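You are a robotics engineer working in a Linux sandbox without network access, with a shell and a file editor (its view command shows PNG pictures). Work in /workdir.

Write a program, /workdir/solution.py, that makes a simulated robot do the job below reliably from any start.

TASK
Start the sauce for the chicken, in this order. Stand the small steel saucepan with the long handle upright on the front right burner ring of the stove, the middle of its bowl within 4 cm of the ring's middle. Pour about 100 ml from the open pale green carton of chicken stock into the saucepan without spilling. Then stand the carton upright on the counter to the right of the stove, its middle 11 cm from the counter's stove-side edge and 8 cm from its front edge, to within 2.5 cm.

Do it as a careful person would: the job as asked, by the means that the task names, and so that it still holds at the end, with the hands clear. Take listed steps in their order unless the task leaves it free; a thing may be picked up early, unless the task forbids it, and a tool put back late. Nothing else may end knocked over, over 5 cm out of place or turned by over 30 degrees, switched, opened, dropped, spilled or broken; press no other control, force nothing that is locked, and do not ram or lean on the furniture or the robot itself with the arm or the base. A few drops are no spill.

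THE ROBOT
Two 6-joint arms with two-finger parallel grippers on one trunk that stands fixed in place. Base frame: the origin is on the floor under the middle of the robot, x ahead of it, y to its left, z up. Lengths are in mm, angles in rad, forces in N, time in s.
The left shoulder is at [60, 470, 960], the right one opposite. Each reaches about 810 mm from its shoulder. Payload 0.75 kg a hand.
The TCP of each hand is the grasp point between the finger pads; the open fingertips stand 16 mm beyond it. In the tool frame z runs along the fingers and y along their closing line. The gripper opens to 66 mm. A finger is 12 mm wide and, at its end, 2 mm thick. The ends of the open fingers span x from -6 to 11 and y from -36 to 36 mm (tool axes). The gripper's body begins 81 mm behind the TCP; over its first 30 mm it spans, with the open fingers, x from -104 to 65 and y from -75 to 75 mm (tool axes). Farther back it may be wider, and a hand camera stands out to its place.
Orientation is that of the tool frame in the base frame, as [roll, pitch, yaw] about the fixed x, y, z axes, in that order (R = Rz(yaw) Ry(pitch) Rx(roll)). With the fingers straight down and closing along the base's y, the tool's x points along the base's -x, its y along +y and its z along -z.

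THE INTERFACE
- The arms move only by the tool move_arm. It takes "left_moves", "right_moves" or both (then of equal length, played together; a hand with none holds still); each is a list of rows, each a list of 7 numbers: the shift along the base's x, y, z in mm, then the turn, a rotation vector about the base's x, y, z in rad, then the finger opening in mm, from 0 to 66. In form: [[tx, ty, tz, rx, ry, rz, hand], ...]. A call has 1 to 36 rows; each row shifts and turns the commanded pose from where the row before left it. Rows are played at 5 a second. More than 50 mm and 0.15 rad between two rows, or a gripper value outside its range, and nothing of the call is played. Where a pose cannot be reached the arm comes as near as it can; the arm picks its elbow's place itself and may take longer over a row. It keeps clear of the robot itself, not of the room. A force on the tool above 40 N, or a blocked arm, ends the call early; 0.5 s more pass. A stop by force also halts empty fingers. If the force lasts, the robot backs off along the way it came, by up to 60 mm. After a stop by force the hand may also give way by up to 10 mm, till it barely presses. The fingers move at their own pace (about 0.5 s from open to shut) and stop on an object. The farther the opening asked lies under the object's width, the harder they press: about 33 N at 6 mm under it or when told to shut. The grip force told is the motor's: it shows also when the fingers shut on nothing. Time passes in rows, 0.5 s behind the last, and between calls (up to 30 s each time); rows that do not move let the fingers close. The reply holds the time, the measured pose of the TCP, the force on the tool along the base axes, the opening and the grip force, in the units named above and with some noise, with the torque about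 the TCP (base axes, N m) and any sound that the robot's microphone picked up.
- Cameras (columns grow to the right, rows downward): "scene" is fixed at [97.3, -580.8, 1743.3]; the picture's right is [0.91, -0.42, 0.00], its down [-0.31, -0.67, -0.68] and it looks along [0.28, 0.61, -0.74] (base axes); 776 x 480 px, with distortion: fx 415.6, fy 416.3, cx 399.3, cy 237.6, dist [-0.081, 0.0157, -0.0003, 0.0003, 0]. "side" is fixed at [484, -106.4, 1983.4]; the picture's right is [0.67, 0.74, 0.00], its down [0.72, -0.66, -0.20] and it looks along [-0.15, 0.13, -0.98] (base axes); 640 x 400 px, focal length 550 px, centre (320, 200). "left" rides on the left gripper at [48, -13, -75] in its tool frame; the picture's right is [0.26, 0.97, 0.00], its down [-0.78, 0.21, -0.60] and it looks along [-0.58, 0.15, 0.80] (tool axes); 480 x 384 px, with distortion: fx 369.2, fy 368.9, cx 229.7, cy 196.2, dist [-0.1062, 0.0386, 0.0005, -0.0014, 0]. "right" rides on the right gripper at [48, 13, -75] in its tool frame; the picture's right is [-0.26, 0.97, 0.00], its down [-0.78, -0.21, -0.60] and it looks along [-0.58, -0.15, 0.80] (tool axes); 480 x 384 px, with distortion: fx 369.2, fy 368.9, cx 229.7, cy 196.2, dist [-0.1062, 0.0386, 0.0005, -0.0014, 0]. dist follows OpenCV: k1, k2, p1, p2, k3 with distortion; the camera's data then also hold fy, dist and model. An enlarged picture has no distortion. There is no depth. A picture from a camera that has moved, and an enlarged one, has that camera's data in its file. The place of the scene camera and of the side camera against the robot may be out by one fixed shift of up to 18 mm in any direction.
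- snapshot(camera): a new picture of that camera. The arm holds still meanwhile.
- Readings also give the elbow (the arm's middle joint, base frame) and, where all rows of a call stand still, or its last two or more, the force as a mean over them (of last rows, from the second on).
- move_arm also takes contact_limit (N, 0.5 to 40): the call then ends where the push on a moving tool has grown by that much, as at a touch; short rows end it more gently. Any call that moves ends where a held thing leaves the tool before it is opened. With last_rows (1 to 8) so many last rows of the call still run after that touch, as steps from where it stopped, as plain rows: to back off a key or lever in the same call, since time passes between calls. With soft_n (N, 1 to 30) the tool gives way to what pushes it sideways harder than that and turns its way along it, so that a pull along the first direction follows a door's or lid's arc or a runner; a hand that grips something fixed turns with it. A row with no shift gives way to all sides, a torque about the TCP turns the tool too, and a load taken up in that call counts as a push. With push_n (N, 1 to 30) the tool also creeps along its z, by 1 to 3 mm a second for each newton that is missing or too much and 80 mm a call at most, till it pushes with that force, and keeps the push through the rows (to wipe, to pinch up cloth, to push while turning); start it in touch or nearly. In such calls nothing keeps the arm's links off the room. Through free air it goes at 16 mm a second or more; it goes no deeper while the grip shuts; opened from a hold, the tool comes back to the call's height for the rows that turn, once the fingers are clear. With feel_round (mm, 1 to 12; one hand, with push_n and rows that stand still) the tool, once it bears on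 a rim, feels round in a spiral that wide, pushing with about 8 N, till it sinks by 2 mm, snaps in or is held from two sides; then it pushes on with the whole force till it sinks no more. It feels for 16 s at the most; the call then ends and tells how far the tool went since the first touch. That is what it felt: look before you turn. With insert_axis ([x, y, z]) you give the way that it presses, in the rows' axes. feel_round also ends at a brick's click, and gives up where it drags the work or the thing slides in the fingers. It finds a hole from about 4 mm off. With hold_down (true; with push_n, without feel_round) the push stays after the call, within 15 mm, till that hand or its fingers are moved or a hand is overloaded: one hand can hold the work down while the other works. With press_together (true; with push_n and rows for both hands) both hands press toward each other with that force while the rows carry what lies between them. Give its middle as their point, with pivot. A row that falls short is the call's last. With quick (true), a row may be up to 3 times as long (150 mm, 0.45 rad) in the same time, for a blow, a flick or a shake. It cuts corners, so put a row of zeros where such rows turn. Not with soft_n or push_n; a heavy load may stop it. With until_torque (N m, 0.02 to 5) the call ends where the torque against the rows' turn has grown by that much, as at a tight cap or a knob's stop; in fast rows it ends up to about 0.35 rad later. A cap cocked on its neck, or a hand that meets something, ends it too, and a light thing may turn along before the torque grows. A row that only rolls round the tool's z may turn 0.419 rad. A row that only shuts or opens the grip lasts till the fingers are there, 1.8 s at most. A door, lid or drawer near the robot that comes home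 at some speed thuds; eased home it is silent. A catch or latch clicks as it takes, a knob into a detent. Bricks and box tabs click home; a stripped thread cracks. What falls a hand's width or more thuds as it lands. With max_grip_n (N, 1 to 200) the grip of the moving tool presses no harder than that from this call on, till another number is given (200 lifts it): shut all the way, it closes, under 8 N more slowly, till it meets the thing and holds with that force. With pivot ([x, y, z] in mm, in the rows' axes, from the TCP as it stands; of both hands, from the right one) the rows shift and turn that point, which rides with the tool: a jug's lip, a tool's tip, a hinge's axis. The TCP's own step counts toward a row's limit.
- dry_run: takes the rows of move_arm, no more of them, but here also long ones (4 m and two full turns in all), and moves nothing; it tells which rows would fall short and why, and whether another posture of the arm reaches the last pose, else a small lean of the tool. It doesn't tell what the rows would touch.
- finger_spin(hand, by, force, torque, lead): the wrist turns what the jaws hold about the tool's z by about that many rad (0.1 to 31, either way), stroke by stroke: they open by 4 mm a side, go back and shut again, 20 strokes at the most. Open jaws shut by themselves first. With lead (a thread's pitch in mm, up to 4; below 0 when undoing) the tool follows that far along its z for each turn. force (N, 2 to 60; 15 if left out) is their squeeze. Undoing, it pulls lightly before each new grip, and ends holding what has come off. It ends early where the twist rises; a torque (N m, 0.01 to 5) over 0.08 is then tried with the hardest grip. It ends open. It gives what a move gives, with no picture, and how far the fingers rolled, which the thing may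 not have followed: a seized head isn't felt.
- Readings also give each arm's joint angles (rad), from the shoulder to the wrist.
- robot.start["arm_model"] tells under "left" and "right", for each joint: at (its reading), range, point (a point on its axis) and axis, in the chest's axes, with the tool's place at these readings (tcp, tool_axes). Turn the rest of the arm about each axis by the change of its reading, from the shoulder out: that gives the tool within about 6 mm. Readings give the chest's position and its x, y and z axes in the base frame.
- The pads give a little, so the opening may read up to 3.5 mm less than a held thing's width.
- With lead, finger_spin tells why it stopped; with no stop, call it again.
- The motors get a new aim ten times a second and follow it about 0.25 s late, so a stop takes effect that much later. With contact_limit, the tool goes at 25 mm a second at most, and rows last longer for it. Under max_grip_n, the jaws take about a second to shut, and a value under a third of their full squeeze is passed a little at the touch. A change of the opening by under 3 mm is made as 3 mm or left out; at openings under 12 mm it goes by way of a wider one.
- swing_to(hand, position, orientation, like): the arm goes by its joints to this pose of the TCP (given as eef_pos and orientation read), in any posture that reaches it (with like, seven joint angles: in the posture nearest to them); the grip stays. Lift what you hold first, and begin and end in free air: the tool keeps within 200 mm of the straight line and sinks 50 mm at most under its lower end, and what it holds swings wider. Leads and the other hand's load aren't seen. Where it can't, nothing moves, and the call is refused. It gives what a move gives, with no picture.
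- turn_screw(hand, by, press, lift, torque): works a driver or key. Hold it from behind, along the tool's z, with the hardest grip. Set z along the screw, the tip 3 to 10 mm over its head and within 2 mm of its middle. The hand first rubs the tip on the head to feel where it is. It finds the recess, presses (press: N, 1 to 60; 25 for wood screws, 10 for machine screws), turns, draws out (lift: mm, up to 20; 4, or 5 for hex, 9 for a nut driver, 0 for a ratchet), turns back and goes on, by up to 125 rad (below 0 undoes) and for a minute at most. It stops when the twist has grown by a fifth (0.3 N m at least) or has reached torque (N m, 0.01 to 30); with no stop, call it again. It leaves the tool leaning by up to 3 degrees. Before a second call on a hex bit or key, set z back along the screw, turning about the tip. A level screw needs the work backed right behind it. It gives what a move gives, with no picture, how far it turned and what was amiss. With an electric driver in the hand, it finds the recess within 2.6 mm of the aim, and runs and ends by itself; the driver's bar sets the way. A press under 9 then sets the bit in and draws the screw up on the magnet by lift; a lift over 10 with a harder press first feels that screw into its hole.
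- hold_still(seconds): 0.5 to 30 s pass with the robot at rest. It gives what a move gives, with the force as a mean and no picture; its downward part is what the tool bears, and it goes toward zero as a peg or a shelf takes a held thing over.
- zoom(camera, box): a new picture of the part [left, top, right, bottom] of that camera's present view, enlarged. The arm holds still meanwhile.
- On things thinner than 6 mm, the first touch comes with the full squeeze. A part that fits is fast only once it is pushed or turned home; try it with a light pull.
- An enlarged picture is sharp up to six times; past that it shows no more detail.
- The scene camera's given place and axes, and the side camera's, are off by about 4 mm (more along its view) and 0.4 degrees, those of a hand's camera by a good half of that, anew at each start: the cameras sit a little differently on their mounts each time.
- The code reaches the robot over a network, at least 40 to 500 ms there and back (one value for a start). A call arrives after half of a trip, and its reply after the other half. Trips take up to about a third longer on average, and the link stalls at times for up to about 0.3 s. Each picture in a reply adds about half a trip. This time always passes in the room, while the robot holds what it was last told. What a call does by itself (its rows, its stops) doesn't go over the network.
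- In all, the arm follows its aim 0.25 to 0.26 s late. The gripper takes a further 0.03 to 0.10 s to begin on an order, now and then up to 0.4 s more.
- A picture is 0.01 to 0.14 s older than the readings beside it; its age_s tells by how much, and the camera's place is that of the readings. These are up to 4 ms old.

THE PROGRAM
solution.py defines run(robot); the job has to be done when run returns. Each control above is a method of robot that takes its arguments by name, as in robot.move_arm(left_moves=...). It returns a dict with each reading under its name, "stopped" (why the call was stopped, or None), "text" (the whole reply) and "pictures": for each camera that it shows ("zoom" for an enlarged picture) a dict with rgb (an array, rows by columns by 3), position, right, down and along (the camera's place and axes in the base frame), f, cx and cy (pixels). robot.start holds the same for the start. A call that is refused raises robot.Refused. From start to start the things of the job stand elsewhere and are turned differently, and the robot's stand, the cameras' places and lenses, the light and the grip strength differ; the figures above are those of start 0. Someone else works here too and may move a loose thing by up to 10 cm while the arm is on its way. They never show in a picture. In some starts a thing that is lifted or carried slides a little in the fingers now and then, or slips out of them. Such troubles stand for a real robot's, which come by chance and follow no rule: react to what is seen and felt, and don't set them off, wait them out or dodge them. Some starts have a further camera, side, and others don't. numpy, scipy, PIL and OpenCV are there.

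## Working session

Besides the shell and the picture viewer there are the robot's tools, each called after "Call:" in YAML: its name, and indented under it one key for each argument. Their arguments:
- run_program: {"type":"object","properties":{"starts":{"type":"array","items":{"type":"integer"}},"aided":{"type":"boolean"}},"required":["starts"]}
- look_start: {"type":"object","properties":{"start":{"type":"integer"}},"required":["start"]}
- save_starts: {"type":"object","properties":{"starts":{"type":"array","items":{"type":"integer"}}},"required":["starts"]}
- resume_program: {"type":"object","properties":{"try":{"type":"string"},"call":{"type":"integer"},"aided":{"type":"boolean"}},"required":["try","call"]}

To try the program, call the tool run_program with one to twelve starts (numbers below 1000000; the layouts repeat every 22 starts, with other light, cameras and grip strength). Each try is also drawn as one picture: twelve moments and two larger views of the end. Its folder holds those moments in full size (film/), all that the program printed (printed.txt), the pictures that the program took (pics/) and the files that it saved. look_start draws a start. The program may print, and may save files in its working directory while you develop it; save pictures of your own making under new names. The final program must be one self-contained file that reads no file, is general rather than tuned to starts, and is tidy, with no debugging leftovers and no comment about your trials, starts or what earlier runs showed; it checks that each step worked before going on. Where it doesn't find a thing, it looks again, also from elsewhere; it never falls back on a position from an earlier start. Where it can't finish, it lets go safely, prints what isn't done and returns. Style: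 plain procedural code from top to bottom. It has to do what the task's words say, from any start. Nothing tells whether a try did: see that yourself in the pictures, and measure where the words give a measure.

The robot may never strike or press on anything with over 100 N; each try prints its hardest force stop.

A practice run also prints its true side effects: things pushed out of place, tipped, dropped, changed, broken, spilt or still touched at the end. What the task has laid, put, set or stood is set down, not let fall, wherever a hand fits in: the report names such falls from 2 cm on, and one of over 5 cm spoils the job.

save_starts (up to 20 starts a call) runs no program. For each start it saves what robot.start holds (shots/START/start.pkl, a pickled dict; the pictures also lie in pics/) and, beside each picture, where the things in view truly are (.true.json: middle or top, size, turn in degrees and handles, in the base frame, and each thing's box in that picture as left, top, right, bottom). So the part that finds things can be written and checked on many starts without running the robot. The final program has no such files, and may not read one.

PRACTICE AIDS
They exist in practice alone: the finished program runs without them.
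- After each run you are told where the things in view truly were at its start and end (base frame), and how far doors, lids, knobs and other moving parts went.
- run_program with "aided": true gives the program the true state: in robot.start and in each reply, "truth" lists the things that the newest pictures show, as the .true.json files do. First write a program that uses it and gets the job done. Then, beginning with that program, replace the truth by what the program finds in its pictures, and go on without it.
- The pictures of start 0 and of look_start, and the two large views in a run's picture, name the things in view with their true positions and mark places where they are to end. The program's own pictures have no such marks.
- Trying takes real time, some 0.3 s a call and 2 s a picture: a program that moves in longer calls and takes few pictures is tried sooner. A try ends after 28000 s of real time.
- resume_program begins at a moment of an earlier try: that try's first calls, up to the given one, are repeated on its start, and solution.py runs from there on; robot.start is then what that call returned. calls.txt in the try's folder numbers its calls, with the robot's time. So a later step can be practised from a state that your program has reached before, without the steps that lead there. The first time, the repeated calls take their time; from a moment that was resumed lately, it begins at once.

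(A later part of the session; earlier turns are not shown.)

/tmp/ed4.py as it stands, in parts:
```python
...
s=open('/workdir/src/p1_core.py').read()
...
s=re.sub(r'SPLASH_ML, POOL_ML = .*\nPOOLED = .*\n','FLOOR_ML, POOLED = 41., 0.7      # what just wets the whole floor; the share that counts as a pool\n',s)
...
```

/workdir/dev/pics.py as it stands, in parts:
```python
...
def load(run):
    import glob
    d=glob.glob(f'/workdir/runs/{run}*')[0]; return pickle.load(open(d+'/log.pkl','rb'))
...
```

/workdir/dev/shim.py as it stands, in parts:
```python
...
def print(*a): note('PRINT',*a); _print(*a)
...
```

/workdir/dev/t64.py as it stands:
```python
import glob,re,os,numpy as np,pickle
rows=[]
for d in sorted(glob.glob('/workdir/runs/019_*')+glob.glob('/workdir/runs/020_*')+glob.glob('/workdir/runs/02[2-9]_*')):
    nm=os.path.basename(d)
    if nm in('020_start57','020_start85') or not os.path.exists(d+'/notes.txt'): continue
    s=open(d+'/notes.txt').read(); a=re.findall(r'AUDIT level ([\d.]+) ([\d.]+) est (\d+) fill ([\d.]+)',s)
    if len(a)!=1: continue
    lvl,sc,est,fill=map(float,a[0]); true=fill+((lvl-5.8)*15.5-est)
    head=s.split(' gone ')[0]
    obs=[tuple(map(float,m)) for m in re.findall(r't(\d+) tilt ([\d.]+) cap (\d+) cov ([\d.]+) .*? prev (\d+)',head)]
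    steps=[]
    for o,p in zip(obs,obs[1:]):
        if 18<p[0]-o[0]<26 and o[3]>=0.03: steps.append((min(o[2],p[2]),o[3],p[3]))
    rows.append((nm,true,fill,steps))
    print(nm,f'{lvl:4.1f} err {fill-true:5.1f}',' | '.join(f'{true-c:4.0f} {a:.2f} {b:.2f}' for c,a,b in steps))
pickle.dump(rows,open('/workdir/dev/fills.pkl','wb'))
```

Call:
run_program:
  starts: [77,90,91,92,93,94,95,96,97,98,101,103]
  aided: true

```text
start 77: the program ran to its end; ended at 583 s after 427 calls; force stops 0; side effects: none; picture: runs/024_start77/film.png
truly, at the start (base frame, mm): small saucepan middle [472.0, 323.0, 962.0], turned 90.0 degrees; front right burner top [510.0, 100.0, 912.0], turned -90.0 degrees; stock carton middle [462.0, -131.0, 1002.0], turned -90.0 degrees; kitchen counter middle [706.0, -1200.0, 949.0], turned -90.0 degrees; chicken breast middle [346.0, -514.0, 935.0]; chicken breast middle [342.0, -383.0, 929.0]; baking sheet middle [419.0, -524.0, 932.0], turned -72.0 degrees; chicken breast middle [455.0, -445.0, 935.0]; grinder head middle [573.0, -427.0, 1051.0], turned to 0.0 degrees (shut 0.0, open 360.0); hot water knob middle [579.0, -348.0, 1173.0], turned to 0.0 degrees (shut 0.0, open 90.0); chicken breast middle [406.0, -657.0, 938.0]; chicken breast middle [501.0, -599.0, 936.0]; pepper grinder middle [573.0, -427.0, 975.0], turned -38.0 degrees; steel milk jug middle [552.0, -266.0, 998.0], turned -85.0 degrees; carton cap middle [400.0, -50.0, 918.0], turned -90.0 degrees; drip grid middle [567.0, -249.0, 955.0], turned -90.0 degrees
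truly, at the end (base frame, mm): small saucepan middle [475.0, 182.0, 962.0], turned 112.0 degrees; front right burner top [510.0, 100.0, 912.0], turned -90.0 degrees; stock carton middle [426.0, -199.0, 1002.0], turned -176.0 degrees; kitchen counter middle [706.0, -1200.0, 949.0], turned -90.0 degrees; chicken breast middle [346.0, -514.0, 935.0]; chicken breast middle [342.0, -383.0, 929.0]; baking sheet middle [419.0, -524.0, 932.0], turned -72.0 degrees; chicken breast middle [455.0, -445.0, 935.0]; chicken breast middle [406.0, -657.0, 938.0]; chicken breast middle [501.0, -599.0, 936.0]; grinder head middle [573.0, -427.0, 1051.0], turned to 0.0 degrees (shut 0.0, open 360.0); hot water knob middle [579.0, -348.0, 1173.0], turned to 0.0 degrees (shut 0.0, open 90.0); pepper grinder middle [573.0, -427.0, 975.0], turned -38.0 degrees
truly, parts that move: grinder head turns from 0 (shut) to 360 (open) degrees: 0 at the start, 0 to 0 on the way, 0 at the end; hot water knob turns from 0 (shut) to 90 (open) degrees: 0 at the start, 0 to 0 on the way, 0 at the end; coffee button slides from 0 (shut) to 2 (open) mm: -0 at the start, -0 to -0 on the way, -0 at the end; espresso power button slides from 0 (shut) to 2 (open) mm: -0 at the start, -0 to -0 on the way, -0 at the end; microwave start button slides from 0 (shut) to 2 (open) mm: -0 at the start, -0 to -0 on the way, -0 at the end; microwave stop button slides from 0 (shut) to 2 (open) mm: -0 at the start, -0 to -0 on the way, -0 at the end; stove light button slides from 0 (shut) to 2 (open) mm: -0 at the start, -0 to -0 on the way, -0 at the end; microwave time dial turns from 0 (shut) to 300 (open) degrees: 0 at the start, 0 to 0 on the way, 0 at the end
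Trouble: the pan slipped out of the fingers.
Done: about 95 ml are in the pan.

start 90: the program ran to its end; ended at 645 s after 420 calls; force stops 0; side effects: none; picture: runs/024_start90/film.png
truly, at the start (base frame, mm): small saucepan middle [499.0, 386.0, 962.0], turned 87.0 degrees; front right burner top [510.0, 100.0, 912.0], turned -90.0 degrees; stock carton middle [462.0, -131.0, 1002.0], turned -90.0 degrees; kitchen counter middle [706.0, -1200.0, 949.0], turned -90.0 degrees; chicken breast middle [346.0, -514.0, 935.0]; chicken breast middle [342.0, -383.0, 929.0]; baking sheet middle [419.0, -524.0, 932.0], turned -72.0 degrees; chicken breast middle [455.0, -445.0, 935.0]; grinder head middle [573.0, -427.0, 1051.0], turned to 0.0 degrees (shut 0.0, open 360.0); hot water knob middle [579.0, -348.0, 1173.0], turned to 0.0 degrees (shut 0.0, open 90.0); chicken breast middle [406.0, -657.0, 938.0]; chicken breast middle [501.0, -599.0, 936.0]; pepper grinder middle [573.0, -427.0, 975.0], turned -38.0 degrees; steel milk jug middle [552.0, -266.0, 998.0], turned -85.0 degrees; carton cap middle [400.0, -50.0, 918.0], turned -90.0 degrees; drip grid middle [567.0, -249.0, 955.0], turned -90.0 degrees
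truly, at the end (base frame, mm): small saucepan middle [487.0, 174.0, 962.0], turned 111.0 degrees; front right burner top [510.0, 100.0, 912.0], turned -90.0 degrees; stock carton middle [431.0, -213.0, 1002.0], turned 178.0 degrees; kitchen counter middle [706.0, -1200.0, 949.0], turned -90.0 degrees; chicken breast middle [346.0, -514.0, 935.0]; chicken breast middle [342.0, -383.0, 929.0]; baking sheet middle [419.0, -524.0, 932.0], turned -72.0 degrees; chicken breast middle [455.0, -445.0, 935.0]; chicken breast middle [406.0, -657.0, 938.0]; chicken breast middle [501.0, -599.0, 936.0]; grinder head middle [573.0, -427.0, 1051.0], turned to 0.0 degrees (shut 0.0, open 360.0); hot water knob middle [579.0, -348.0, 1173.0], turned to 0.0 degrees (shut 0.0, open 90.0); pepper grinder middle [573.0, -427.0, 975.0], turned -38.0 degrees
truly, parts that move: grinder head turns from 0 (shut) to 360 (open) degrees: 0 at the start, 0 to 0 on the way, 0 at the end; hot water knob turns from 0 (shut) to 90 (open) degrees: 0 at the start, 0 to 0 on the way, 0 at the end; microwave stop button slides from 0 (shut) to 2 (open) mm: -0 at the start, -0 to -0 on the way, -0 at the end; microwave start button slides from 0 (shut) to 2 (open) mm: -0 at the start, -0 to -0 on the way, -0 at the end; stove light button slides from 0 (shut) to 2 (open) mm: -0 at the start, -0 to -0 on the way, -0 at the end; microwave time dial turns from 0 (shut) to 300 (open) degrees: 0 at the start, 0 to 0 on the way, 0 at the end; oven door turns from 0 (shut) to 88 (open) degrees: -0 at the start, -0 to -0 on the way, -0 at the end; coffee button slides from 0 (shut) to 2 (open) mm: -0 at the start, -0 to -0 on the way, -0 at the end
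Trouble: the pan is not where it was.
Done: about 95 ml are in the pan.

start 91: the program ran to its end; ended at 673 s after 449 calls; force stops 0; side effects: none; picture: runs/024_start91/film.png
truly, at the start (base frame, mm): small saucepan middle [457.0, 187.0, 962.0], turned 93.0 degrees; front right burner top [510.0, -100.0, 912.0], turned -90.0 degrees; stock carton middle [462.0, -331.0, 1002.0], turned -90.0 degrees; kitchen counter middle [706.0, -1400.0, 949.0], turned -90.0 degrees; carton cap middle [400.0, -250.0, 918.0], turned -90.0 degrees; egg middle [516.0, 581.0, 938.0], turned -100.0 degrees; espresso power button middle [589.0, -349.0, 1182.0], slid to -0.0 (shut 0.0, open 2.0); egg middle [516.0, 636.0, 938.0], turned -102.0 degrees; egg dish middle [550.0, 600.0, 925.0], turned -90.0 degrees; egg middle [589.0, 581.0, 938.0], turned -103.0 degrees; microwave stop button middle [587.0, -213.0, 1464.0], slid to -0.0 (shut 0.0, open 2.0); microwave start button middle [587.0, -165.0, 1464.0], slid to -0.0 (shut 0.0, open 2.0); stove light button middle [587.0, -260.0, 1464.0], slid to -0.0 (shut 0.0, open 2.0); egg middle [589.0, 636.0, 938.0], turned -104.0 degrees; oil bottle stopper middle [575.0, 780.0, 1197.0], turned -50.0 degrees; steel milk jug middle [552.0, -466.0, 998.0], turned -85.0 degrees
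truly, at the end (base frame, mm): small saucepan middle [486.0, -20.0, 962.0], turned 110.0 degrees; front right burner top [510.0, -100.0, 912.0], turned -90.0 degrees; stock carton middle [424.0, -422.0, 1002.0], turned 179.0 degrees; kitchen counter middle [706.0, -1400.0, 949.0], turned -90.0 degrees; chicken breast middle [342.0, -583.0, 929.0]; chicken breast middle [346.0, -715.0, 935.0]; carton cap middle [400.0, -250.0, 918.0], turned -90.0 degrees; chicken breast middle [454.0, -645.0, 935.0]; steel milk jug middle [552.0, -466.0, 998.0], turned -85.0 degrees; egg middle [516.0, 581.0, 938.0], turned -100.0 degrees; baking sheet middle [419.0, -724.0, 932.0], turned -73.0 degrees; hot water knob middle [579.0, -548.0, 1173.0], turned to 0.0 degrees (shut 0.0, open 90.0); egg middle [516.0, 636.0, 938.0], turned -102.0 degrees; espresso power button middle [589.0, -349.0, 1182.0], slid to -0.0 (shut 0.0, open 2.0); grinder head middle [573.0, -627.0, 1051.0], turned to 0.0 degrees (shut 0.0, open 360.0); drip grid middle [567.0, -449.0, 955.0], turned -90.0 degrees
truly, parts that move: espresso power button slides from 0 (shut) to 2 (open) mm: -0 at the start, -0 to -0 on the way, -0 at the end; microwave stop button slides from 0 (shut) to 2 (open) mm: -0 at the start, -0 to -0 on the way, -0 at the end; microwave start button slides from 0 (shut) to 2 (open) mm: -0 at the start, -0 to -0 on the way, -0 at the end; stove light button slides from 0 (shut) to 2 (open) mm: -0 at the start, -0 to -0 on the way, -0 at the end; microwave time dial turns from 0 (shut) to 300 (open) degrees: 0 at the start, 0 to 0 on the way, 0 at the end; hot water knob turns from 0 (shut) to 90 (open) degrees: 0 at the start, 0 to 0 on the way, 0 at the end; baking drawer slides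 from 0 (shut) to 420 (open) mm: 0 at the start, 0 to 0 on the way, 0 at the end; grinder head turns from 0 (shut) to 360 (open) degrees: 0 at the start, 0 to 0 on the way, 0 at the end
Done: about 102 ml are in the pan.

start 92: the program ran to its end; ended at 606 s after 434 calls; force stops 0; side effects: none; picture: runs/024_start92/film.png
truly, at the start (base frame, mm): small saucepan middle [463.0, 432.0, 962.0], turned 92.0 degrees; front right burner top [510.0, 100.0, 912.0], turned -90.0 degrees; stock carton middle [462.0, -131.0, 1002.0], turned -90.0 degrees; kitchen counter middle [706.0, -1200.0, 949.0], turned -90.0 degrees; chicken breast middle [346.0, -514.0, 935.0]; chicken breast middle [342.0, -383.0, 929.0]; baking sheet middle [419.0, -524.0, 932.0], turned -72.0 degrees; chicken breast middle [455.0, -445.0, 935.0]; grinder head middle [573.0, -427.0, 1051.0], turned to 0.0 degrees (shut 0.0, open 360.0); hot water knob middle [579.0, -348.0, 1173.0], turned to 0.0 degrees (shut 0.0, open 90.0); chicken breast middle [406.0, -657.0, 938.0]; chicken breast middle [501.0, -599.0, 936.0]; pepper grinder middle [573.0, -427.0, 975.0], turned -38.0 degrees; steel milk jug middle [552.0, -266.0, 998.0], turned -85.0 degrees; drip grid middle [567.0, -249.0, 955.0], turned -90.0 degrees; carton cap middle [400.0, -50.0, 918.0], turned -90.0 degrees
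truly, at the end (base frame, mm): small saucepan middle [486.0, 178.0, 962.0], turned 112.0 degrees; front right burner top [510.0, 100.0, 912.0], turned -90.0 degrees; stock carton middle [428.0, -221.0, 1002.0], turned 175.0 degrees; kitchen counter middle [706.0, -1200.0, 949.0], turned -90.0 degrees; chicken breast middle [346.0, -514.0, 935.0]; chicken breast middle [342.0, -383.0, 929.0]; baking sheet middle [419.0, -524.0, 932.0], turned -72.0 degrees; chicken breast middle [455.0, -445.0, 935.0]; chicken breast middle [406.0, -657.0, 938.0]; chicken breast middle [501.0, -599.0, 936.0]; grinder head middle [573.0, -427.0, 1051.0], turned to 0.0 degrees (shut 0.0, open 360.0); hot water knob middle [579.0, -348.0, 1173.0], turned to 0.0 degrees (shut 0.0, open 90.0); pepper grinder middle [573.0, -427.0, 975.0], turned -38.0 degrees
truly, parts that move: grinder head turns from 0 (shut) to 360 (open) degrees: 0 at the start, 0 to 0 on the way, 0 at the end; hot water knob turns from 0 (shut) to 90 (open) degrees: 0 at the start, 0 to 0 on the way, 0 at the end; microwave start button slides from 0 (shut) to 2 (open) mm: -0 at the start, -0 to -0 on the way, -0 at the end; microwave stop button slides from 0 (shut) to 2 (open) mm: -0 at the start, -0 to -0 on the way, -0 at the end; stove light button slides from 0 (shut) to 2 (open) mm: -0 at the start, -0 to -0 on the way, -0 at the end; microwave time dial turns from 0 (shut) to 300 (open) degrees: 0 at the start, 0 to 0 on the way, 0 at the end; coffee button slides from 0 (shut) to 2 (open) mm: -0 at the start, -0 to -0 on the way, -0 at the end; espresso power button slides from 0 (shut) to 2 (open) mm: -0 at the start, -0 to -0 on the way, -0 at the end
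Done: about 100 ml are in the pan.

start 93: the program ran to its end; ended at 749 s after 436 calls; force stops 0; side effects: none; picture: runs/024_start93/film.png
truly, at the start (base frame, mm): small saucepan middle [482.0, 115.0, 962.0], turned 85.0 degrees; front right burner top [510.0, -100.0, 912.0], turned -90.0 degrees; stock carton middle [462.0, -331.0, 1002.0], turned -90.0 degrees; kitchen counter middle [706.0, -1400.0, 949.0], turned -90.0 degrees; carton cap middle [400.0, -250.0, 918.0], turned -90.0 degrees; egg middle [516.0, 581.0, 938.0], turned -100.0 degrees; espresso power button middle [589.0, -349.0, 1182.0], slid to -0.0 (shut 0.0, open 2.0); coffee button middle [589.0, -349.0, 1132.0], slid to -0.0 (shut 0.0, open 2.0); egg middle [516.0, 636.0, 938.0], turned -102.0 degrees; egg dish middle [550.0, 600.0, 925.0], turned -90.0 degrees; egg middle [588.0, 581.0, 938.0], turned -103.0 degrees; egg middle [589.0, 636.0, 938.0], turned -104.0 degrees; microwave stop button middle [587.0, -213.0, 1464.0], slid to -0.0 (shut 0.0, open 2.0); stove light button middle [587.0, -260.0, 1464.0], slid to -0.0 (shut 0.0, open 2.0); microwave start button middle [587.0, -165.0, 1464.0], slid to -0.0 (shut 0.0, open 2.0); oil bottle stopper middle [575.0, 780.0, 1197.0], turned -50.0 degrees
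truly, at the end (base frame, mm): small saucepan middle [487.0, -21.0, 962.0], turned 111.0 degrees; front right burner top [510.0, -100.0, 912.0], turned -90.0 degrees; stock carton middle [427.0, -416.0, 1002.0], turned 179.0 degrees; kitchen counter middle [706.0, -1400.0, 949.0], turned -90.0 degrees; chicken breast middle [342.0, -583.0, 929.0]; chicken breast middle [346.0, -714.0, 935.0]; carton cap middle [400.0, -250.0, 918.0], turned -90.0 degrees; chicken breast middle [455.0, -645.0, 935.0]; steel milk jug middle [552.0, -466.0, 998.0], turned -85.0 degrees; egg middle [516.0, 581.0, 938.0], turned -100.0 degrees; baking sheet middle [419.0, -724.0, 932.0], turned -72.0 degrees; hot water knob middle [579.0, -548.0, 1173.0], turned to 0.0 degrees (shut 0.0, open 90.0); egg middle [516.0, 636.0, 938.0], turned -102.0 degrees; coffee button middle [589.0, -349.0, 1132.0], slid to -0.0 (shut 0.0, open 2.0); espresso power button middle [589.0, -349.0, 1182.0], slid to -0.0 (shut 0.0, open 2.0); drip grid middle [567.0, -449.0, 955.0], turned -90.0 degrees
truly, parts that move: espresso power button slides from 0 (shut) to 2 (open) mm: -0 at the start, -0 to -0 on the way, -0 at the end; coffee button slides from 0 (shut) to 2 (open) mm: -0 at the start, -0 to -0 on the way, -0 at the end; microwave stop button slides from 0 (shut) to 2 (open) mm: -0 at the start, -0 to -0 on the way, -0 at the end; stove light button slides from 0 (shut) to 2 (open) mm: -0 at the start, -0 to -0 on the way, -0 at the end; microwave start button slides from 0 (shut) to 2 (open) mm: -0 at the start, -0 to -0 on the way, -0 at the end; hot water knob turns from 0 (shut) to 90 (open) degrees: 0 at the start, 0 to 0 on the way, 0 at the end; grinder head turns from 0 (shut) to 360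 (open) degrees: 0 at the start, 0 to 0 on the way, 0 at the end; microwave door turns from 0 (shut) to 92 (open) degrees: 0 at the start, 0 to 0 on the way, 0 at the end
Done: about 95 ml are in the pan.

start 94: the program ran to its end; ended at 498 s after 395 calls; force stops 0; side effects: none; picture: runs/024_start94/film.png
truly, at the start (base frame, mm): small saucepan middle [424.0, 164.0, 962.0], turned -88.0 degrees; front right burner top [510.0, 100.0, 912.0], turned -90.0 degrees; stock carton middle [462.0, -131.0, 1002.0], turned -90.0 degrees; kitchen counter middle [706.0, -1200.0, 949.0], turned -90.0 degrees; chicken breast middle [346.0, -514.0, 935.0]; chicken breast middle [342.0, -383.0, 929.0]; baking sheet middle [419.0, -524.0, 932.0], turned -72.0 degrees; chicken breast middle [455.0, -445.0, 935.0]; grinder head middle [573.0, -427.0, 1051.0], turned to 0.0 degrees (shut 0.0, open 360.0); hot water knob middle [579.0, -348.0, 1173.0], turned to 0.0 degrees (shut 0.0, open 90.0); chicken breast middle [406.0, -657.0, 938.0]; chicken breast middle [501.0, -599.0, 936.0]; pepper grinder middle [573.0, -427.0, 975.0], turned -38.0 degrees; steel milk jug middle [552.0, -266.0, 998.0], turned -85.0 degrees; drip grid middle [567.0, -249.0, 955.0], turned -90.0 degrees; drip tray middle [567.0, -249.0, 934.0], turned -90.0 degrees
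truly, at the end (base frame, mm): small saucepan middle [487.0, 173.0, 962.0], turned 110.0 degrees; front right burner top [510.0, 100.0, 912.0], turned -90.0 degrees; stock carton middle [428.0, -219.0, 1002.0], turned 176.0 degrees; kitchen counter middle [706.0, -1200.0, 949.0], turned -90.0 degrees; chicken breast middle [346.0, -514.0, 935.0]; chicken breast middle [342.0, -383.0, 929.0]; baking sheet middle [419.0, -524.0, 932.0], turned -72.0 degrees; chicken breast middle [455.0, -445.0, 935.0]; chicken breast middle [406.0, -657.0, 938.0]; chicken breast middle [501.0, -599.0, 936.0]; grinder head middle [573.0, -427.0, 1051.0], turned to 0.0 degrees (shut 0.0, open 360.0); hot water knob middle [579.0, -348.0, 1173.0], turned to 0.0 degrees (shut 0.0, open 90.0); pepper grinder middle [573.0, -427.0, 975.0], turned -38.0 degrees
truly, parts that move: grinder head turns from 0 (shut) to 360 (open) degrees: 0 at the start, 0 to 0 on the way, 0 at the end; hot water knob turns from 0 (shut) to 90 (open) degrees: 0 at the start, 0 to 0 on the way, 0 at the end; coffee button slides from 0 (shut) to 2 (open) mm: -0 at the start, -0 to -0 on the way, -0 at the end; espresso power button slides from 0 (shut) to 2 (open) mm: -0 at the start, -0 to -0 on the way, -0 at the end; microwave stop button slides from 0 (shut) to 2 (open) mm: -0 at the start, -0 to -0 on the way, -0 at the end; microwave start button slides from 0 (shut) to 2 (open) mm: -0 at the start, -0 to -0 on the way, -0 at the end; stove light button slides from 0 (shut) to 2 (open) mm: -0 at the start, -0 to -0 on the way, -0 at the end; microwave time dial turns from 0 (shut) to 300 (open) degrees: 0 at the start, 0 to 0 on the way, 0 at the end
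Done: about 101 ml are in the pan.

start 95: the program ran to its end; ended at 484 s after 393 calls; force stops 0; side effects: none; picture: runs/024_start95/film.png
truly, at the start (base frame, mm): small saucepan middle [486.0, 185.0, 962.0], turned -94.0 degrees; front right burner top [510.0, 100.0, 912.0], turned -90.0 degrees; stock carton middle [462.0, -131.0, 1002.0], turned -90.0 degrees; kitchen counter middle [706.0, -1200.0, 949.0], turned -90.0 degrees; chicken breast middle [346.0, -514.0, 935.0]; chicken breast middle [342.0, -383.0, 929.0]; baking sheet middle [419.0, -524.0, 932.0], turned -72.0 degrees; chicken breast middle [455.0, -445.0, 935.0]; grinder head middle [573.0, -427.0, 1051.0], turned to 0.0 degrees (shut 0.0, open 360.0); chicken breast middle [406.0, -657.0, 938.0]; chicken breast middle [501.0, -599.0, 936.0]; pepper grinder middle [573.0, -427.0, 975.0], turned -38.0 degrees; steel milk jug middle [552.0, -266.0, 998.0], turned -85.0 degrees; carton cap middle [400.0, -50.0, 918.0], turned -90.0 degrees; drip grid middle [567.0, -249.0, 955.0], turned -90.0 degrees; microwave start button middle [587.0, 35.0, 1464.0], slid to -0.0 (shut 0.0, open 2.0)
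truly, at the end (base frame, mm): small saucepan middle [429.0, 82.0, 962.0], turned -175.0 degrees; front right burner top [510.0, 100.0, 912.0], turned -90.0 degrees; stock carton middle [434.0, -203.0, 1002.0], turned 180.0 degrees; kitchen counter middle [706.0, -1200.0, 949.0], turned -90.0 degrees; chicken breast middle [346.0, -514.0, 935.0]; chicken breast middle [342.0, -383.0, 929.0]; baking sheet middle [419.0, -524.0, 932.0], turned -72.0 degrees; chicken breast middle [455.0, -445.0, 935.0]; chicken breast middle [406.0, -657.0, 938.0]; chicken breast middle [501.0, -599.0, 936.0]; grinder head middle [573.0, -427.0, 1051.0], turned to 0.0 degrees (shut 0.0, open 360.0); pepper grinder middle [573.0, -427.0, 975.0], turned -38.0 degrees
truly, parts that move: grinder head turns from 0 (shut) to 360 (open) degrees: 0 at the start, 0 to 0 on the way, 0 at the end; microwave start button slides from 0 (shut) to 2 (open) mm: -0 at the start, -0 to -0 on the way, -0 at the end; coffee button slides from 0 (shut) to 2 (open) mm: -0 at the start, -0 to -0 on the way, -0 at the end; espresso power button slides from 0 (shut) to 2 (open) mm: -0 at the start, -0 to -0 on the way, -0 at the end; microwave stop button slides from 0 (shut) to 2 (open) mm: -0 at the start, -0 to -0 on the way, -0 at the end; stove light button slides from 0 (shut) to 2 (open) mm: -0 at the start, -0 to -0 on the way, -0 at the end; microwave time dial turns from 0 (shut) to 300 (open) degrees: 0 at the start, 0 to 0 on the way, 0 at the end; hot water knob turns from 0 (shut) to 90 (open) degrees: 0 at the start, 0 to 0 on the way, 0 at the end
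Trouble: the pan is not where it was.
Done: about 95 ml are in the pan.

start 96: the program ran to its end; ended at 596 s after 415 calls; force stops 0; side effects: none; picture: runs/024_start96/film.png
truly, at the start (base frame, mm): small saucepan middle [556.0, 348.0, 962.0], turned 95.0 degrees; front right burner top [560.0, 150.0, 912.0], turned -90.0 degrees; stock carton middle [512.0, -81.0, 1002.0], turned -90.0 degrees; kitchen counter middle [756.0, -1150.0, 949.0], turned -90.0 degrees; chicken breast middle [396.0, -464.0, 935.0]; chicken breast middle [392.0, -333.0, 929.0]; baking sheet middle [469.0, -474.0, 932.0], turned -72.0 degrees; chicken breast middle [456.0, -607.0, 938.0]; chicken breast middle [505.0, -395.0, 935.0]; chicken breast middle [551.0, -549.0, 936.0]; grinder head middle [623.0, -377.0, 1051.0], turned to 0.0 degrees (shut 0.0, open 360.0); carton cap middle [450.0, 0.0, 918.0], turned -90.0 degrees; pepper grinder middle [623.0, -377.0, 975.0], turned -38.0 degrees; steel milk jug middle [602.0, -216.0, 998.0], turned -85.0 degrees
truly, at the end (base frame, mm): small saucepan middle [525.0, 218.0, 962.0], turned 113.0 degrees; front right burner top [560.0, 150.0, 912.0], turned -90.0 degrees; stock carton middle [471.0, -155.0, 1002.0], turned -179.0 degrees; kitchen counter middle [756.0, -1150.0, 949.0], turned -90.0 degrees; chicken breast middle [396.0, -464.0, 935.0]; chicken breast middle [392.0, -333.0, 929.0]; baking sheet middle [469.0, -474.0, 932.0], turned -72.0 degrees; chicken breast middle [456.0, -607.0, 938.0]; chicken breast middle [505.0, -395.0, 935.0]; chicken breast middle [551.0, -549.0, 936.0]
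truly, parts that move: grinder head turns from 0 (shut) to 360 (open) degrees: 0 at the start, 0 to 0 on the way, 0 at the end; coffee button slides from 0 (shut) to 2 (open) mm: -0 at the start, -0 to -0 on the way, -0 at the end; espresso power button slides from 0 (shut) to 2 (open) mm: -0 at the start, -0 to -0 on the way, -0 at the end; microwave start button slides from 0 (shut) to 2 (open) mm: -0 at the start, -0 to -0 on the way, -0 at the end; microwave stop button slides from 0 (shut) to 2 (open) mm: -0 at the start, -0 to -0 on the way, -0 at the end; stove light button slides from 0 (shut) to 2 (open) mm: -0 at the start, -0 to -0 on the way, -0 at the end; microwave time dial turns from 0 (shut) to 300 (open) degrees: 0 at the start, 0 to 0 on the way, 0 at the end; baking drawer slides from 0 (shut) to 420 (open) mm: 0 at the start, 0 to 0 on the way, 0 at the end
Done: about 112 ml are in the pan.

start 97: the program ran to its end; ended at 628 s after 418 calls; force stops 0; side effects: none; picture: runs/024_start97/film.png
truly, at the start (base frame, mm): small saucepan middle [475.0, 192.0, 962.0], turned -86.0 degrees; front right burner top [510.0, 50.0, 912.0], turned -90.0 degrees; stock carton middle [462.0, -181.0, 1002.0], turned -90.0 degrees; kitchen counter middle [706.0, -1250.0, 949.0], turned -90.0 degrees; chicken breast middle [342.0, -433.0, 929.0]; chicken breast middle [346.0, -564.0, 935.0]; chicken breast middle [455.0, -495.0, 935.0]; baking sheet middle [419.0, -574.0, 932.0], turned -72.0 degrees; hot water knob middle [579.0, -398.0, 1173.0], turned to 0.0 degrees (shut 0.0, open 90.0); grinder head middle [573.0, -477.0, 1051.0], turned to 0.0 degrees (shut 0.0, open 360.0); pepper grinder middle [573.0, -477.0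, 975.0], turned -38.0 degrees; chicken breast middle [406.0, -707.0, 938.0]; steel milk jug middle [552.0, -316.0, 998.0], turned -85.0 degrees; chicken breast middle [501.0, -649.0, 936.0]; drip grid middle [567.0, -299.0, 955.0], turned -90.0 degrees; espresso power button middle [589.0, -199.0, 1182.0], slid to -0.0 (shut 0.0, open 2.0)
truly, at the end (base frame, mm): small saucepan middle [426.0, 58.0, 962.0], turned 164.0 degrees; front right burner top [510.0, 50.0, 912.0], turned -90.0 degrees; stock carton middle [428.0, -260.0, 1002.0], turned -179.0 degrees; kitchen counter middle [706.0, -1250.0, 949.0], turned -90.0 degrees; chicken breast middle [342.0, -433.0, 929.0]; chicken breast middle [346.0, -564.0, 935.0]; baking sheet middle [419.0, -574.0, 932.0], turned -72.0 degrees; chicken breast middle [455.0, -495.0, 935.0]; chicken breast middle [406.0, -707.0, 938.0]; grinder head middle [573.0, -477.0, 1051.0], turned to 0.0 degrees (shut 0.0, open 360.0); hot water knob middle [579.0, -398.0, 1173.0], turned to 0.0 degrees (shut 0.0, open 90.0); chicken breast middle [501.0, -649.0, 936.0]; pepper grinder middle [573.0, -477.0, 975.0], turned -38.0 degrees; steel milk jug middle [552.0, -316.0, 998.0], turned -85.0 degrees
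truly, parts that move: hot water knob turns from 0 (shut) to 90 (open) degrees: 0 at the start, 0 to 0 on the way, 0 at the end; grinder head turns from 0 (shut) to 360 (open) degrees: 0 at the start, 0 to 0 on the way, 0 at the end; espresso power button slides from 0 (shut) to 2 (open) mm: -0 at the start, -0 to -0 on the way, -0 at the end; coffee button slides from 0 (shut) to 2 (open) mm: -0 at the start, -0 to -0 on the way, -0 at the end; microwave stop button slides from 0 (shut) to 2 (open) mm: -0 at the start, -0 to -0 on the way, -0 at the end; microwave start button slides from 0 (shut) to 2 (open) mm: -0 at the start, -0 to -0 on the way, -0 at the end; stove light button slides from 0 (shut) to 2 (open) mm: -0 at the start, -0 to -0 on the way, -0 at the end; microwave time dial turns from 0 (shut) to 300 (open) degrees: 0 at the start, 0 to 0 on the way, 0 at the end
Done: about 105 ml are in the pan.

start 98: the program ran to its end; ended at 559 s after 434 calls; force stops 0; side effects: none; picture: runs/024_start98/film.png
truly, at the start (base frame, mm): small saucepan middle [440.0, -170.0, 962.0], turned -93.0 degrees; front right burner top [460.0, -350.0, 912.0], turned -90.0 degrees; stock carton middle [412.0, -581.0, 1002.0], turned -90.0 degrees; kitchen counter middle [656.0, -1650.0, 949.0], turned -90.0 degrees; oil bottle stopper middle [525.0, 530.0, 1197.0], turned -50.0 degrees; glass oil bottle middle [525.0, 530.0, 1048.0], turned -50.0 degrees; egg middle [466.0, 386.0, 938.0], turned -102.0 degrees; egg middle [466.0, 331.0, 938.0], turned -100.0 degrees; mill crank middle [583.0, 520.0, 1271.0], turned to -0.0 degrees (shut 0.0, open 360.0); egg dish middle [500.0, 350.0, 925.0], turned -90.0 degrees; egg middle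 [539.0, 386.0, 938.0], turned -104.0 degrees; wooden pepper mill middle [625.0, 520.0, 1079.0], turned -82.0 degrees; egg middle [538.0, 331.0, 938.0], turned -103.0 degrees; carton cap middle [350.0, -500.0, 918.0], turned -90.0 degrees; microwave start button middle [537.0, -415.0, 1464.0], slid to -0.0 (shut 0.0, open 2.0); espresso power button middle [539.0, -599.0, 1182.0], slid to -0.0 (shut 0.0, open 2.0)
truly, at the end (base frame, mm): small saucepan middle [416.0, -291.0, 962.0], turned 132.0 degrees; front right burner top [460.0, -350.0, 912.0], turned -90.0 degrees; stock carton middle [384.0, -662.0, 1002.0], turned -44.0 degrees; kitchen counter middle [656.0, -1650.0, 949.0], turned -90.0 degrees; carton cap middle [350.0, -500.0, 918.0], turned -90.0 degrees; egg middle [466.0, 386.0, 938.0], turned -102.0 degrees; oil bottle stopper middle [525.0, 530.0, 1197.0], turned -50.0 degrees; glass oil bottle middle [525.0, 530.0, 1048.0], turned -50.0 degrees; egg middle [466.0, 331.0, 938.0], turned -100.0 degrees; coffee button middle [539.0, -599.0, 1132.0], slid to -0.0 (shut 0.0, open 2.0); espresso power button middle [539.0, -599.0, 1182.0], slid to -0.0 (shut 0.0, open 2.0); egg dish middle [500.0, 350.0, 925.0], turned -90.0 degrees; egg middle [539.0, 386.0, 938.0], turned -104.0 degrees; chicken breast middle [292.0, -833.0, 929.0]; steel milk jug middle [502.0, -716.0, 998.0], turned -85.0 degrees; egg middle [538.0, 331.0, 938.0], turned -103.0 degrees
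truly, parts that move: mill crank turns from 0 (shut) to 360 (open) degrees: -0 at the start, -0 to -0 on the way, -0 at the end; microwave start button slides from 0 (shut) to 2 (open) mm: -0 at the start, -0 to -0 on the way, -0 at the end; espresso power button slides from 0 (shut) to 2 (open) mm: -0 at the start, -0 to -0 on the way, -0 at the end; microwave stop button slides from 0 (shut) to 2 (open) mm: -0 at the start, -0 to -0 on the way, -0 at the end; coffee button slides from 0 (shut) to 2 (open) mm: -0 at the start, -0 to -0 on the way, -0 at the end; stove light button slides from 0 (shut) to 2 (open) mm: -0 at the start, -0 to -0 on the way, -0 at the end; hot water knob turns from 0 (shut) to 90 (open) degrees: 0 at the start, 0 to 0 on the way, 0 at the end; grinder head turns from 0 (shut) to 360 (open) degrees: 0 at the start, 0 to 0 on the way, 0 at the end
Done: about 103 ml are in the pan.

start 101: the program ran to its end; ended at 628 s after 449 calls; force stops 0; side effects: none; picture: runs/024_start101/film.png
truly, at the start (base frame, mm): small saucepan middle [523.0, 114.0, 962.0], turned -91.0 degrees; front right burner top [560.0, -50.0, 912.0], turned -90.0 degrees; stock carton middle [512.0, -281.0, 1002.0], turned -90.0 degrees; kitchen counter middle [756.0, -1350.0, 949.0], turned -90.0 degrees; carton cap middle [450.0, -200.0, 918.0], turned -90.0 degrees; egg middle [566.0, 631.0, 938.0], turned -100.0 degrees; egg middle [566.0, 686.0, 938.0], turned -102.0 degrees; egg dish middle [600.0, 650.0, 925.0], turned -90.0 degrees; egg middle [639.0, 631.0, 938.0], turned -103.0 degrees
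truly, at the end (base frame, mm): small saucepan middle [482.0, -63.0, 962.0], turned -169.0 degrees; front right burner top [560.0, -50.0, 912.0], turned -90.0 degrees; stock carton middle [474.0, -374.0, 1002.0], turned 179.0 degrees; kitchen counter middle [756.0, -1350.0, 949.0], turned -90.0 degrees; chicken breast middle [392.0, -533.0, 929.0]; chicken breast middle [396.0, -665.0, 935.0]; chicken breast middle [504.0, -595.0, 935.0]; baking sheet middle [469.0, -674.0, 932.0], turned -73.0 degrees; carton cap middle [450.0, -200.0, 918.0], turned -90.0 degrees
truly, parts that move: microwave stop button slides from 0 (shut) to 2 (open) mm: -0 at the start, -0 to -0 on the way, -0 at the end; microwave start button slides from 0 (shut) to 2 (open) mm: -0 at the start, -0 to -0 on the way, -0 at the end; stove light button slides from 0 (shut) to 2 (open) mm: -0 at the start, -0 to -0 on the way, -0 at the end; microwave time dial turns from 0 (shut) to 300 (open) degrees: 0 at the start, 0 to 0 on the way, 0 at the end; oven timer dial turns from 0 (shut) to 300 (open) degrees: 0 at the start, 0 to 0 on the way, 0 at the end; oven door turns from 0 (shut) to 88 (open) degrees: -0 at the start, -0 to -0 on the way, -0 at the end; grinder head turns from 0 (shut) to 360 (open) degrees: 0 at the start, 0 to 0 on the way, 0 at the end; microwave door turns from 0 (shut) to 92 (open) degrees: 0 at the start, 0 to 0 on the way, 0 at the end
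Done: about 100 ml are in the pan.

start 103: the program ran to its end; ended at 810 s after 495 calls; force stops 0; side effects: none; picture: runs/024_start103/film.png
truly, at the start (base frame, mm): small saucepan middle [556.0, 67.0, 962.0], turned 85.0 degrees; front right burner top [560.0, -150.0, 912.0], turned -90.0 degrees; stock carton middle [512.0, -381.0, 1002.0], turned -90.0 degrees; kitchen counter middle [756.0, -1450.0, 949.0], turned -90.0 degrees; egg middle [566.0, 531.0, 938.0], turned -100.0 degrees; carton cap middle [450.0, -300.0, 918.0], turned -90.0 degrees; egg middle [566.0, 586.0, 938.0], turned -102.0 degrees; egg dish middle [600.0, 550.0, 925.0], turned -90.0 degrees; egg middle [638.0, 531.0, 938.0], turned -103.0 degrees; espresso power button middle [639.0, -399.0, 1182.0], slid to -0.0 (shut 0.0, open 2.0); oil bottle stopper middle [625.0, 730.0, 1197.0], turned -50.0 degrees; coffee button middle [639.0, -399.0, 1132.0], slid to -0.0 (shut 0.0, open 2.0); egg middle [639.0, 586.0, 938.0], turned -104.0 degrees; glass oil bottle middle [625.0, 730.0, 1048.0], turned -50.0 degrees; microwave start button middle [637.0, -215.0, 1464.0], slid to -0.0 (shut 0.0, open 2.0); microwave stop button middle [637.0, -263.0, 1464.0], slid to -0.0 (shut 0.0, open 2.0)
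truly, at the end (base frame, mm): small saucepan middle [530.0, -70.0, 962.0], turned 112.0 degrees; front right burner top [560.0, -150.0, 912.0], turned -90.0 degrees; stock carton middle [479.0, -465.0, 1002.0], turned 178.0 degrees; kitchen counter middle [756.0, -1450.0, 949.0], turned -90.0 degrees; chicken breast middle [392.0, -633.0, 929.0]; carton cap middle [450.0, -300.0, 918.0], turned -90.0 degrees; chicken breast middle [396.0, -764.0, 935.0]; egg middle [566.0, 531.0, 938.0], turned -100.0 degrees
truly, parts that move: espresso power button slides from 0 (shut) to 2 (open) mm: -0 at the start, -0 to -0 on the way, -0 at the end; coffee button slides from 0 (shut) to 2 (open) mm: -0 at the start, -0 to -0 on the way, -0 at the end; microwave start button slides from 0 (shut) to 2 (open) mm: -0 at the start, -0 to -0 on the way, -0 at the end; microwave stop button slides from 0 (shut) to 2 (open) mm: -0 at the start, -0 to -0 on the way, -0 at the end; stove light button slides from 0 (shut) to 2 (open) mm: -0 at the start, -0 to -0 on the way, -0 at the end; hot water knob turns from 0 (shut) to 90 (open) degrees: 0 at the start, 0 to 0 on the way, 0 at the end; oven temperature dial turns from 0 (shut) to 300 (open) degrees: 0 at the start, 0 to 0 on the way, 0 at the end; oven door turns from 0 (shut) to 88 (open) degrees: -0 at the start, -0 to -0 on the way, -0 at the end
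Done: about 96 ml are in the pan.
```

```bash
cd /workdir && export OMP_NUM_THREADS=1; for d in runs/024_*; do echo -n "${d:14} "; grep -h AUDIT $d/notes.txt | cut -d' ' -f3-9 | cut -c1-36; done; grep "tilt .*gone\|AUDIT\|SLID" runs/024_start96/notes.txt | cut -c1-60; grep -h "down from" runs/024_*/notes.txt | awk '{print}' | grep -o "to \[.*" | tr -d '[]' | awk '$4>6||$4<-4{printf "%s,%s,%s t%s | ", $2,$3,$4,$6}'
```

```text
101 level 13.2 0.20 est 100 fill 232.810
103 level 12.8 0.20 est 96 fill 234.6288
77 level 12.4 0.32 est 95 fill 293.2331
90 level 12.6 0.25 est 95 fill 261.6443
91 level 13.0 0.22 est 102 fill 298.381
92 level 13.6 0.20 est 100 fill 193.327
93 level 12.6 0.30 est 95 fill 226.9409
94 level 12.6 0.17 est 101 fill 270.384
95 level 12.2 0.28 est 95 fill 331.6051
96 level 12.4 0.30 est 112 fill 332.751
97 level 12.2 0.22 est 105 fill 257.234
98 level 12.8 0.32 est 103 fill 261.952
297    tilt 89.66 gone 31 step 24
302    tilt 90.33 gone 46 step 24
307    tilt 91.94 gone 78 step 11
316    tilt 92.40 gone 88 step 6
325    tilt 92.68 gone 94 step 5
334    tilt 92.55 gone 91 step 5
345   SLID -3.5 at tilt 87
363   SLID 1.7 at tilt 24
372 AUDIT level 12.4 0.30 est 112 fill 332.7510542614483
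4.3,0.1,11.5 t1.5 | -79.5,-312.4,-4.9 t1.4 | -94.8,-262.5,-5.7 t1.9 | -96.,-259.7,7.1 t2.0 | -101.,-260.9,11.1 t2.1 | -97.4,-254.7,10.3 t2.3 | -95.5,-260.1,-7.9 t1.4 | 
```

```bash
cd /workdir && python3 dev/t64.py | grep ^024; python3 - <<'EOF'
import pickle,numpy as np
rows=pickle.load(open('/workdir/dev/fills.pkl','rb'))
e=np.array([np.mean([c+20.5*(a+b) for c,a,b in s[-2:]])-t for _,t,_,s in rows]); f=np.array([r[1] for r in rows]); fe=f+e
print('all',e.mean().round(1),e.std().round(1)); 
for k in ('019','020','023','024'):
    m=np.array([r[0].startswith(k) for r in rows]); print(k,e[m].mean().round(1),e[m].std().round(1),fe[m].mean().round())
p=np.polyfit(fe-270,e,1); print(p,(e-np.polyval(p,fe-270)).std())
o=np.argsort(fe); print(' '.join(f'{a:.0f}:{b:.0f}' for a,b in zip(fe[o],e[o])))
EOF
```

```text
024_start101 13.2 err -14.7   18 0.10 0.08 |   29 0.34 0.38 |   49 0.71 0.92
024_start103 12.8 err -12.5   26 0.25 0.20 |   39 0.67 0.65 |   54 0.99 1.00
024_start77 12.4 err  -7.3    2 0.09 0.12 |    6 0.22 0.13 |   12 0.35 0.22 |   27 0.52 0.61 |   53 0.99 1.00
024_start90 12.6 err -10.4   14 0.18 0.13 |   34 0.53 0.63 |   51 0.97 1.00
024_start91 13.0 err  -9.6    5 0.05 0.04 |   15 0.23 0.22 |   42 0.61 0.77
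024_start92 13.6 err -20.9   25 0.17 0.05 |   50 0.58 0.82
024_start93 12.6 err -10.4   29 0.44 0.42 |   47 0.86 0.97
024_start94 12.6 err  -4.4    9 0.10 0.04 |   28 0.43 0.81
024_start95 12.2 err  -4.2   11 0.26 0.30 |   48 0.89 1.00
024_start96 12.4 err   9.7  -21 0.04 0.02 |   -5 0.30 0.17 |   21 0.55 0.73
024_start97 12.2 err   5.8    0 0.14 0.16 |   13 0.34 0.49 |   17 0.57 0.65 |   36 1.00 1.00
024_start98 12.8 err  -5.5    7 0.03 0.03 |   34 0.56 0.89
all -2.0 7.6
019 -0.4 5.5 278.0
020 1.3 4.7 278.0
023 -2.7 6.9 280.0
024 -7.1 8.1 266.0
[ 0.09768188 -2.54791783] 6.816583338668136
193:-21 215:-4 227:-11 227:2 230:-13 233:-14 234:-13 242:2 243:0 246:3 247:4 248:-4 249:-10 254:-6 255:-8 258:6 262:-10 262:-5 262:4 263:-6 271:-4 273:-9 276:4 278:-2 280:15 282:7 283:-2 285:-9 293:-8 296:2 298:-10 300:10 306:1 307:7 307:-9 308:3 311:8 316:3 316:-2 317:9 321:3 322:-5 332:-4 333:10 333:-5
```

```bash
cd /workdir; cat > dev/t71.py <<'EOF'
import glob,re,os
for d in sorted(glob.glob('/workdir/runs/02[3-9]_*')):
    s=open(d+'/notes.txt').read(); a=re.findall(r'AUDIT level ([\d.]+) ([\d.]+) est (\d+) fill ([\d.]+)',s)
    if len(a)!=1: continue
    lvl,sc,est,fill=map(float,a[0])
    obs=[tuple(map(float,m)) for m in re.findall(r't(\d+) tilt ([\d.]+) cap (\d+) cov ([\d.]+) lvl ([\d.]+) ([\d.]+)',s)]
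    out=[]; g=0
    for p,o in zip(obs,obs[1:]):
        g=max(g,fill-o[2]); true=(lvl-5.8)*15.5-(est-g)
        if g>55: out.append(f"{o[0]-p[0]:2.0f}s g{g:.0f} e{(o[4]-5.8)*15.5-true:+.0f} s{o[5]*100:.0f}")
    print(d[-3:],f'{(lvl-5.8)*15.5-est:+.0f}',' | '.join(out))
EOF
python3 dev/t71.py
```

```text
t57 +2  7s g75 e-31 s20 | 14s g97 e-6 s18
t70 -7  6s g71 e-70 s19 |  5s g84 e-46 s24 | 13s g97 e-25 s45
t78 +8  6s g65 e-79 s24 |  6s g80 e-32 s29 | 14s g101 e-3 s21
t80 +0  6s g66 e-73 s52 |  6s g86 e-40 s42 | 13s g96 e-6 s21
t81 +5  7s g79 e-72 s26 | 15s g79 e+3 s25 | 15s g92 e-4 s24 | 16s g97 e-3 s26
t82 -15  7s g61 e-12 s34 |  7s g84 e-23 s12 | 14s g93 e-4 s14 | 14s g93 e+2 s15 | 14s g105 e-10 s15
t83 -2  7s g59 e-64 s19 |  7s g86 e-10 s18 | 14s g90 e-5 s22 | 14s g101 e-3 s21
t85 +0  6s g73 e-23 s14 |  5s g79 e-11 s18 | 14s g93 e+3 s21 | 13s g103 e-7 s23
t87 -25  7s g63 e+8 s32 |  8s g91 e-16 s16 | 14s g91 e-7 s17 | 14s g99 e-6 s18
t88 +2  5s g67 e-60 s33 |  5s g76 e-84 s28 | 14s g92 e-10 s15 | 13s g94 e-9 s16
t89 -18  7s g58 e-6 s33 |  8s g73 e-52 s24 |  8s g80 e+3 s15 | 14s g108 e-3 s15
101 +15  6s g84 e-49 s26 | 15s g85 e-10 s18 | 14s g92 e-10 s19 | 16s g92 e-4 s20 | 14s g100 e-6 s20
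103 +13  8s g66 e-35 s12 |  8s g88 e-38 s33 | 15s g88 e-13 s19 | 15s g92 e-11 s19 | 15s g96 e-9 s20
t77 +7  6s g59 e-29 s17 |  6s g77 e-7 s18 | 15s g95 e-10 s24
t90 +10  7s g63 e-79 s22 |  7s g89 e-37 s28 | 14s g93 e-10 s22 | 14s g96 e-4 s23
t91 +10  7s g74 e-72 s23 |  7s g90 e-32 s38 | 16s g90 e-10 s19 | 15s g92 e-6 s19 | 15s g92 e-3 s18 | 13s g101 e-6 s19
t92 +21  7s g76 e-20 s23 | 15s g90 e-15 s18 | 16s g92 e-14 s17 | 15s g100 e-10 s16
t93 +10  8s g87 e-48 s29 | 16s g88 e-15 s22 | 15s g89 e-6 s23 | 16s g95 e-6 s23
t94 +4  6s g67 e-16 s10 |  5s g92 e-29 s27 | 14s g101 e-10 s16
t95 +4  6s g81 e-29 s28 | 13s g88 e-8 s21 | 13s g95 e-6 s20
t96 -10  6s g78 e-74 s23 | 15s g88 e-10 s20 | 15s g94 e-10 s20 | 15s g94 e-3 s22 | 15s g113 e-7 s28
t97 -6  7s g69 e-70 s21 |  6s g80 e-59 s16 | 15s g91 e-2 s15 | 16s g105 e-3 s17
t98 +6  6s g66 e-31 s24 |  6s g87 e-27 s36 | 14s g87 e-3 s26 | 13s g103 e-19 s38
```

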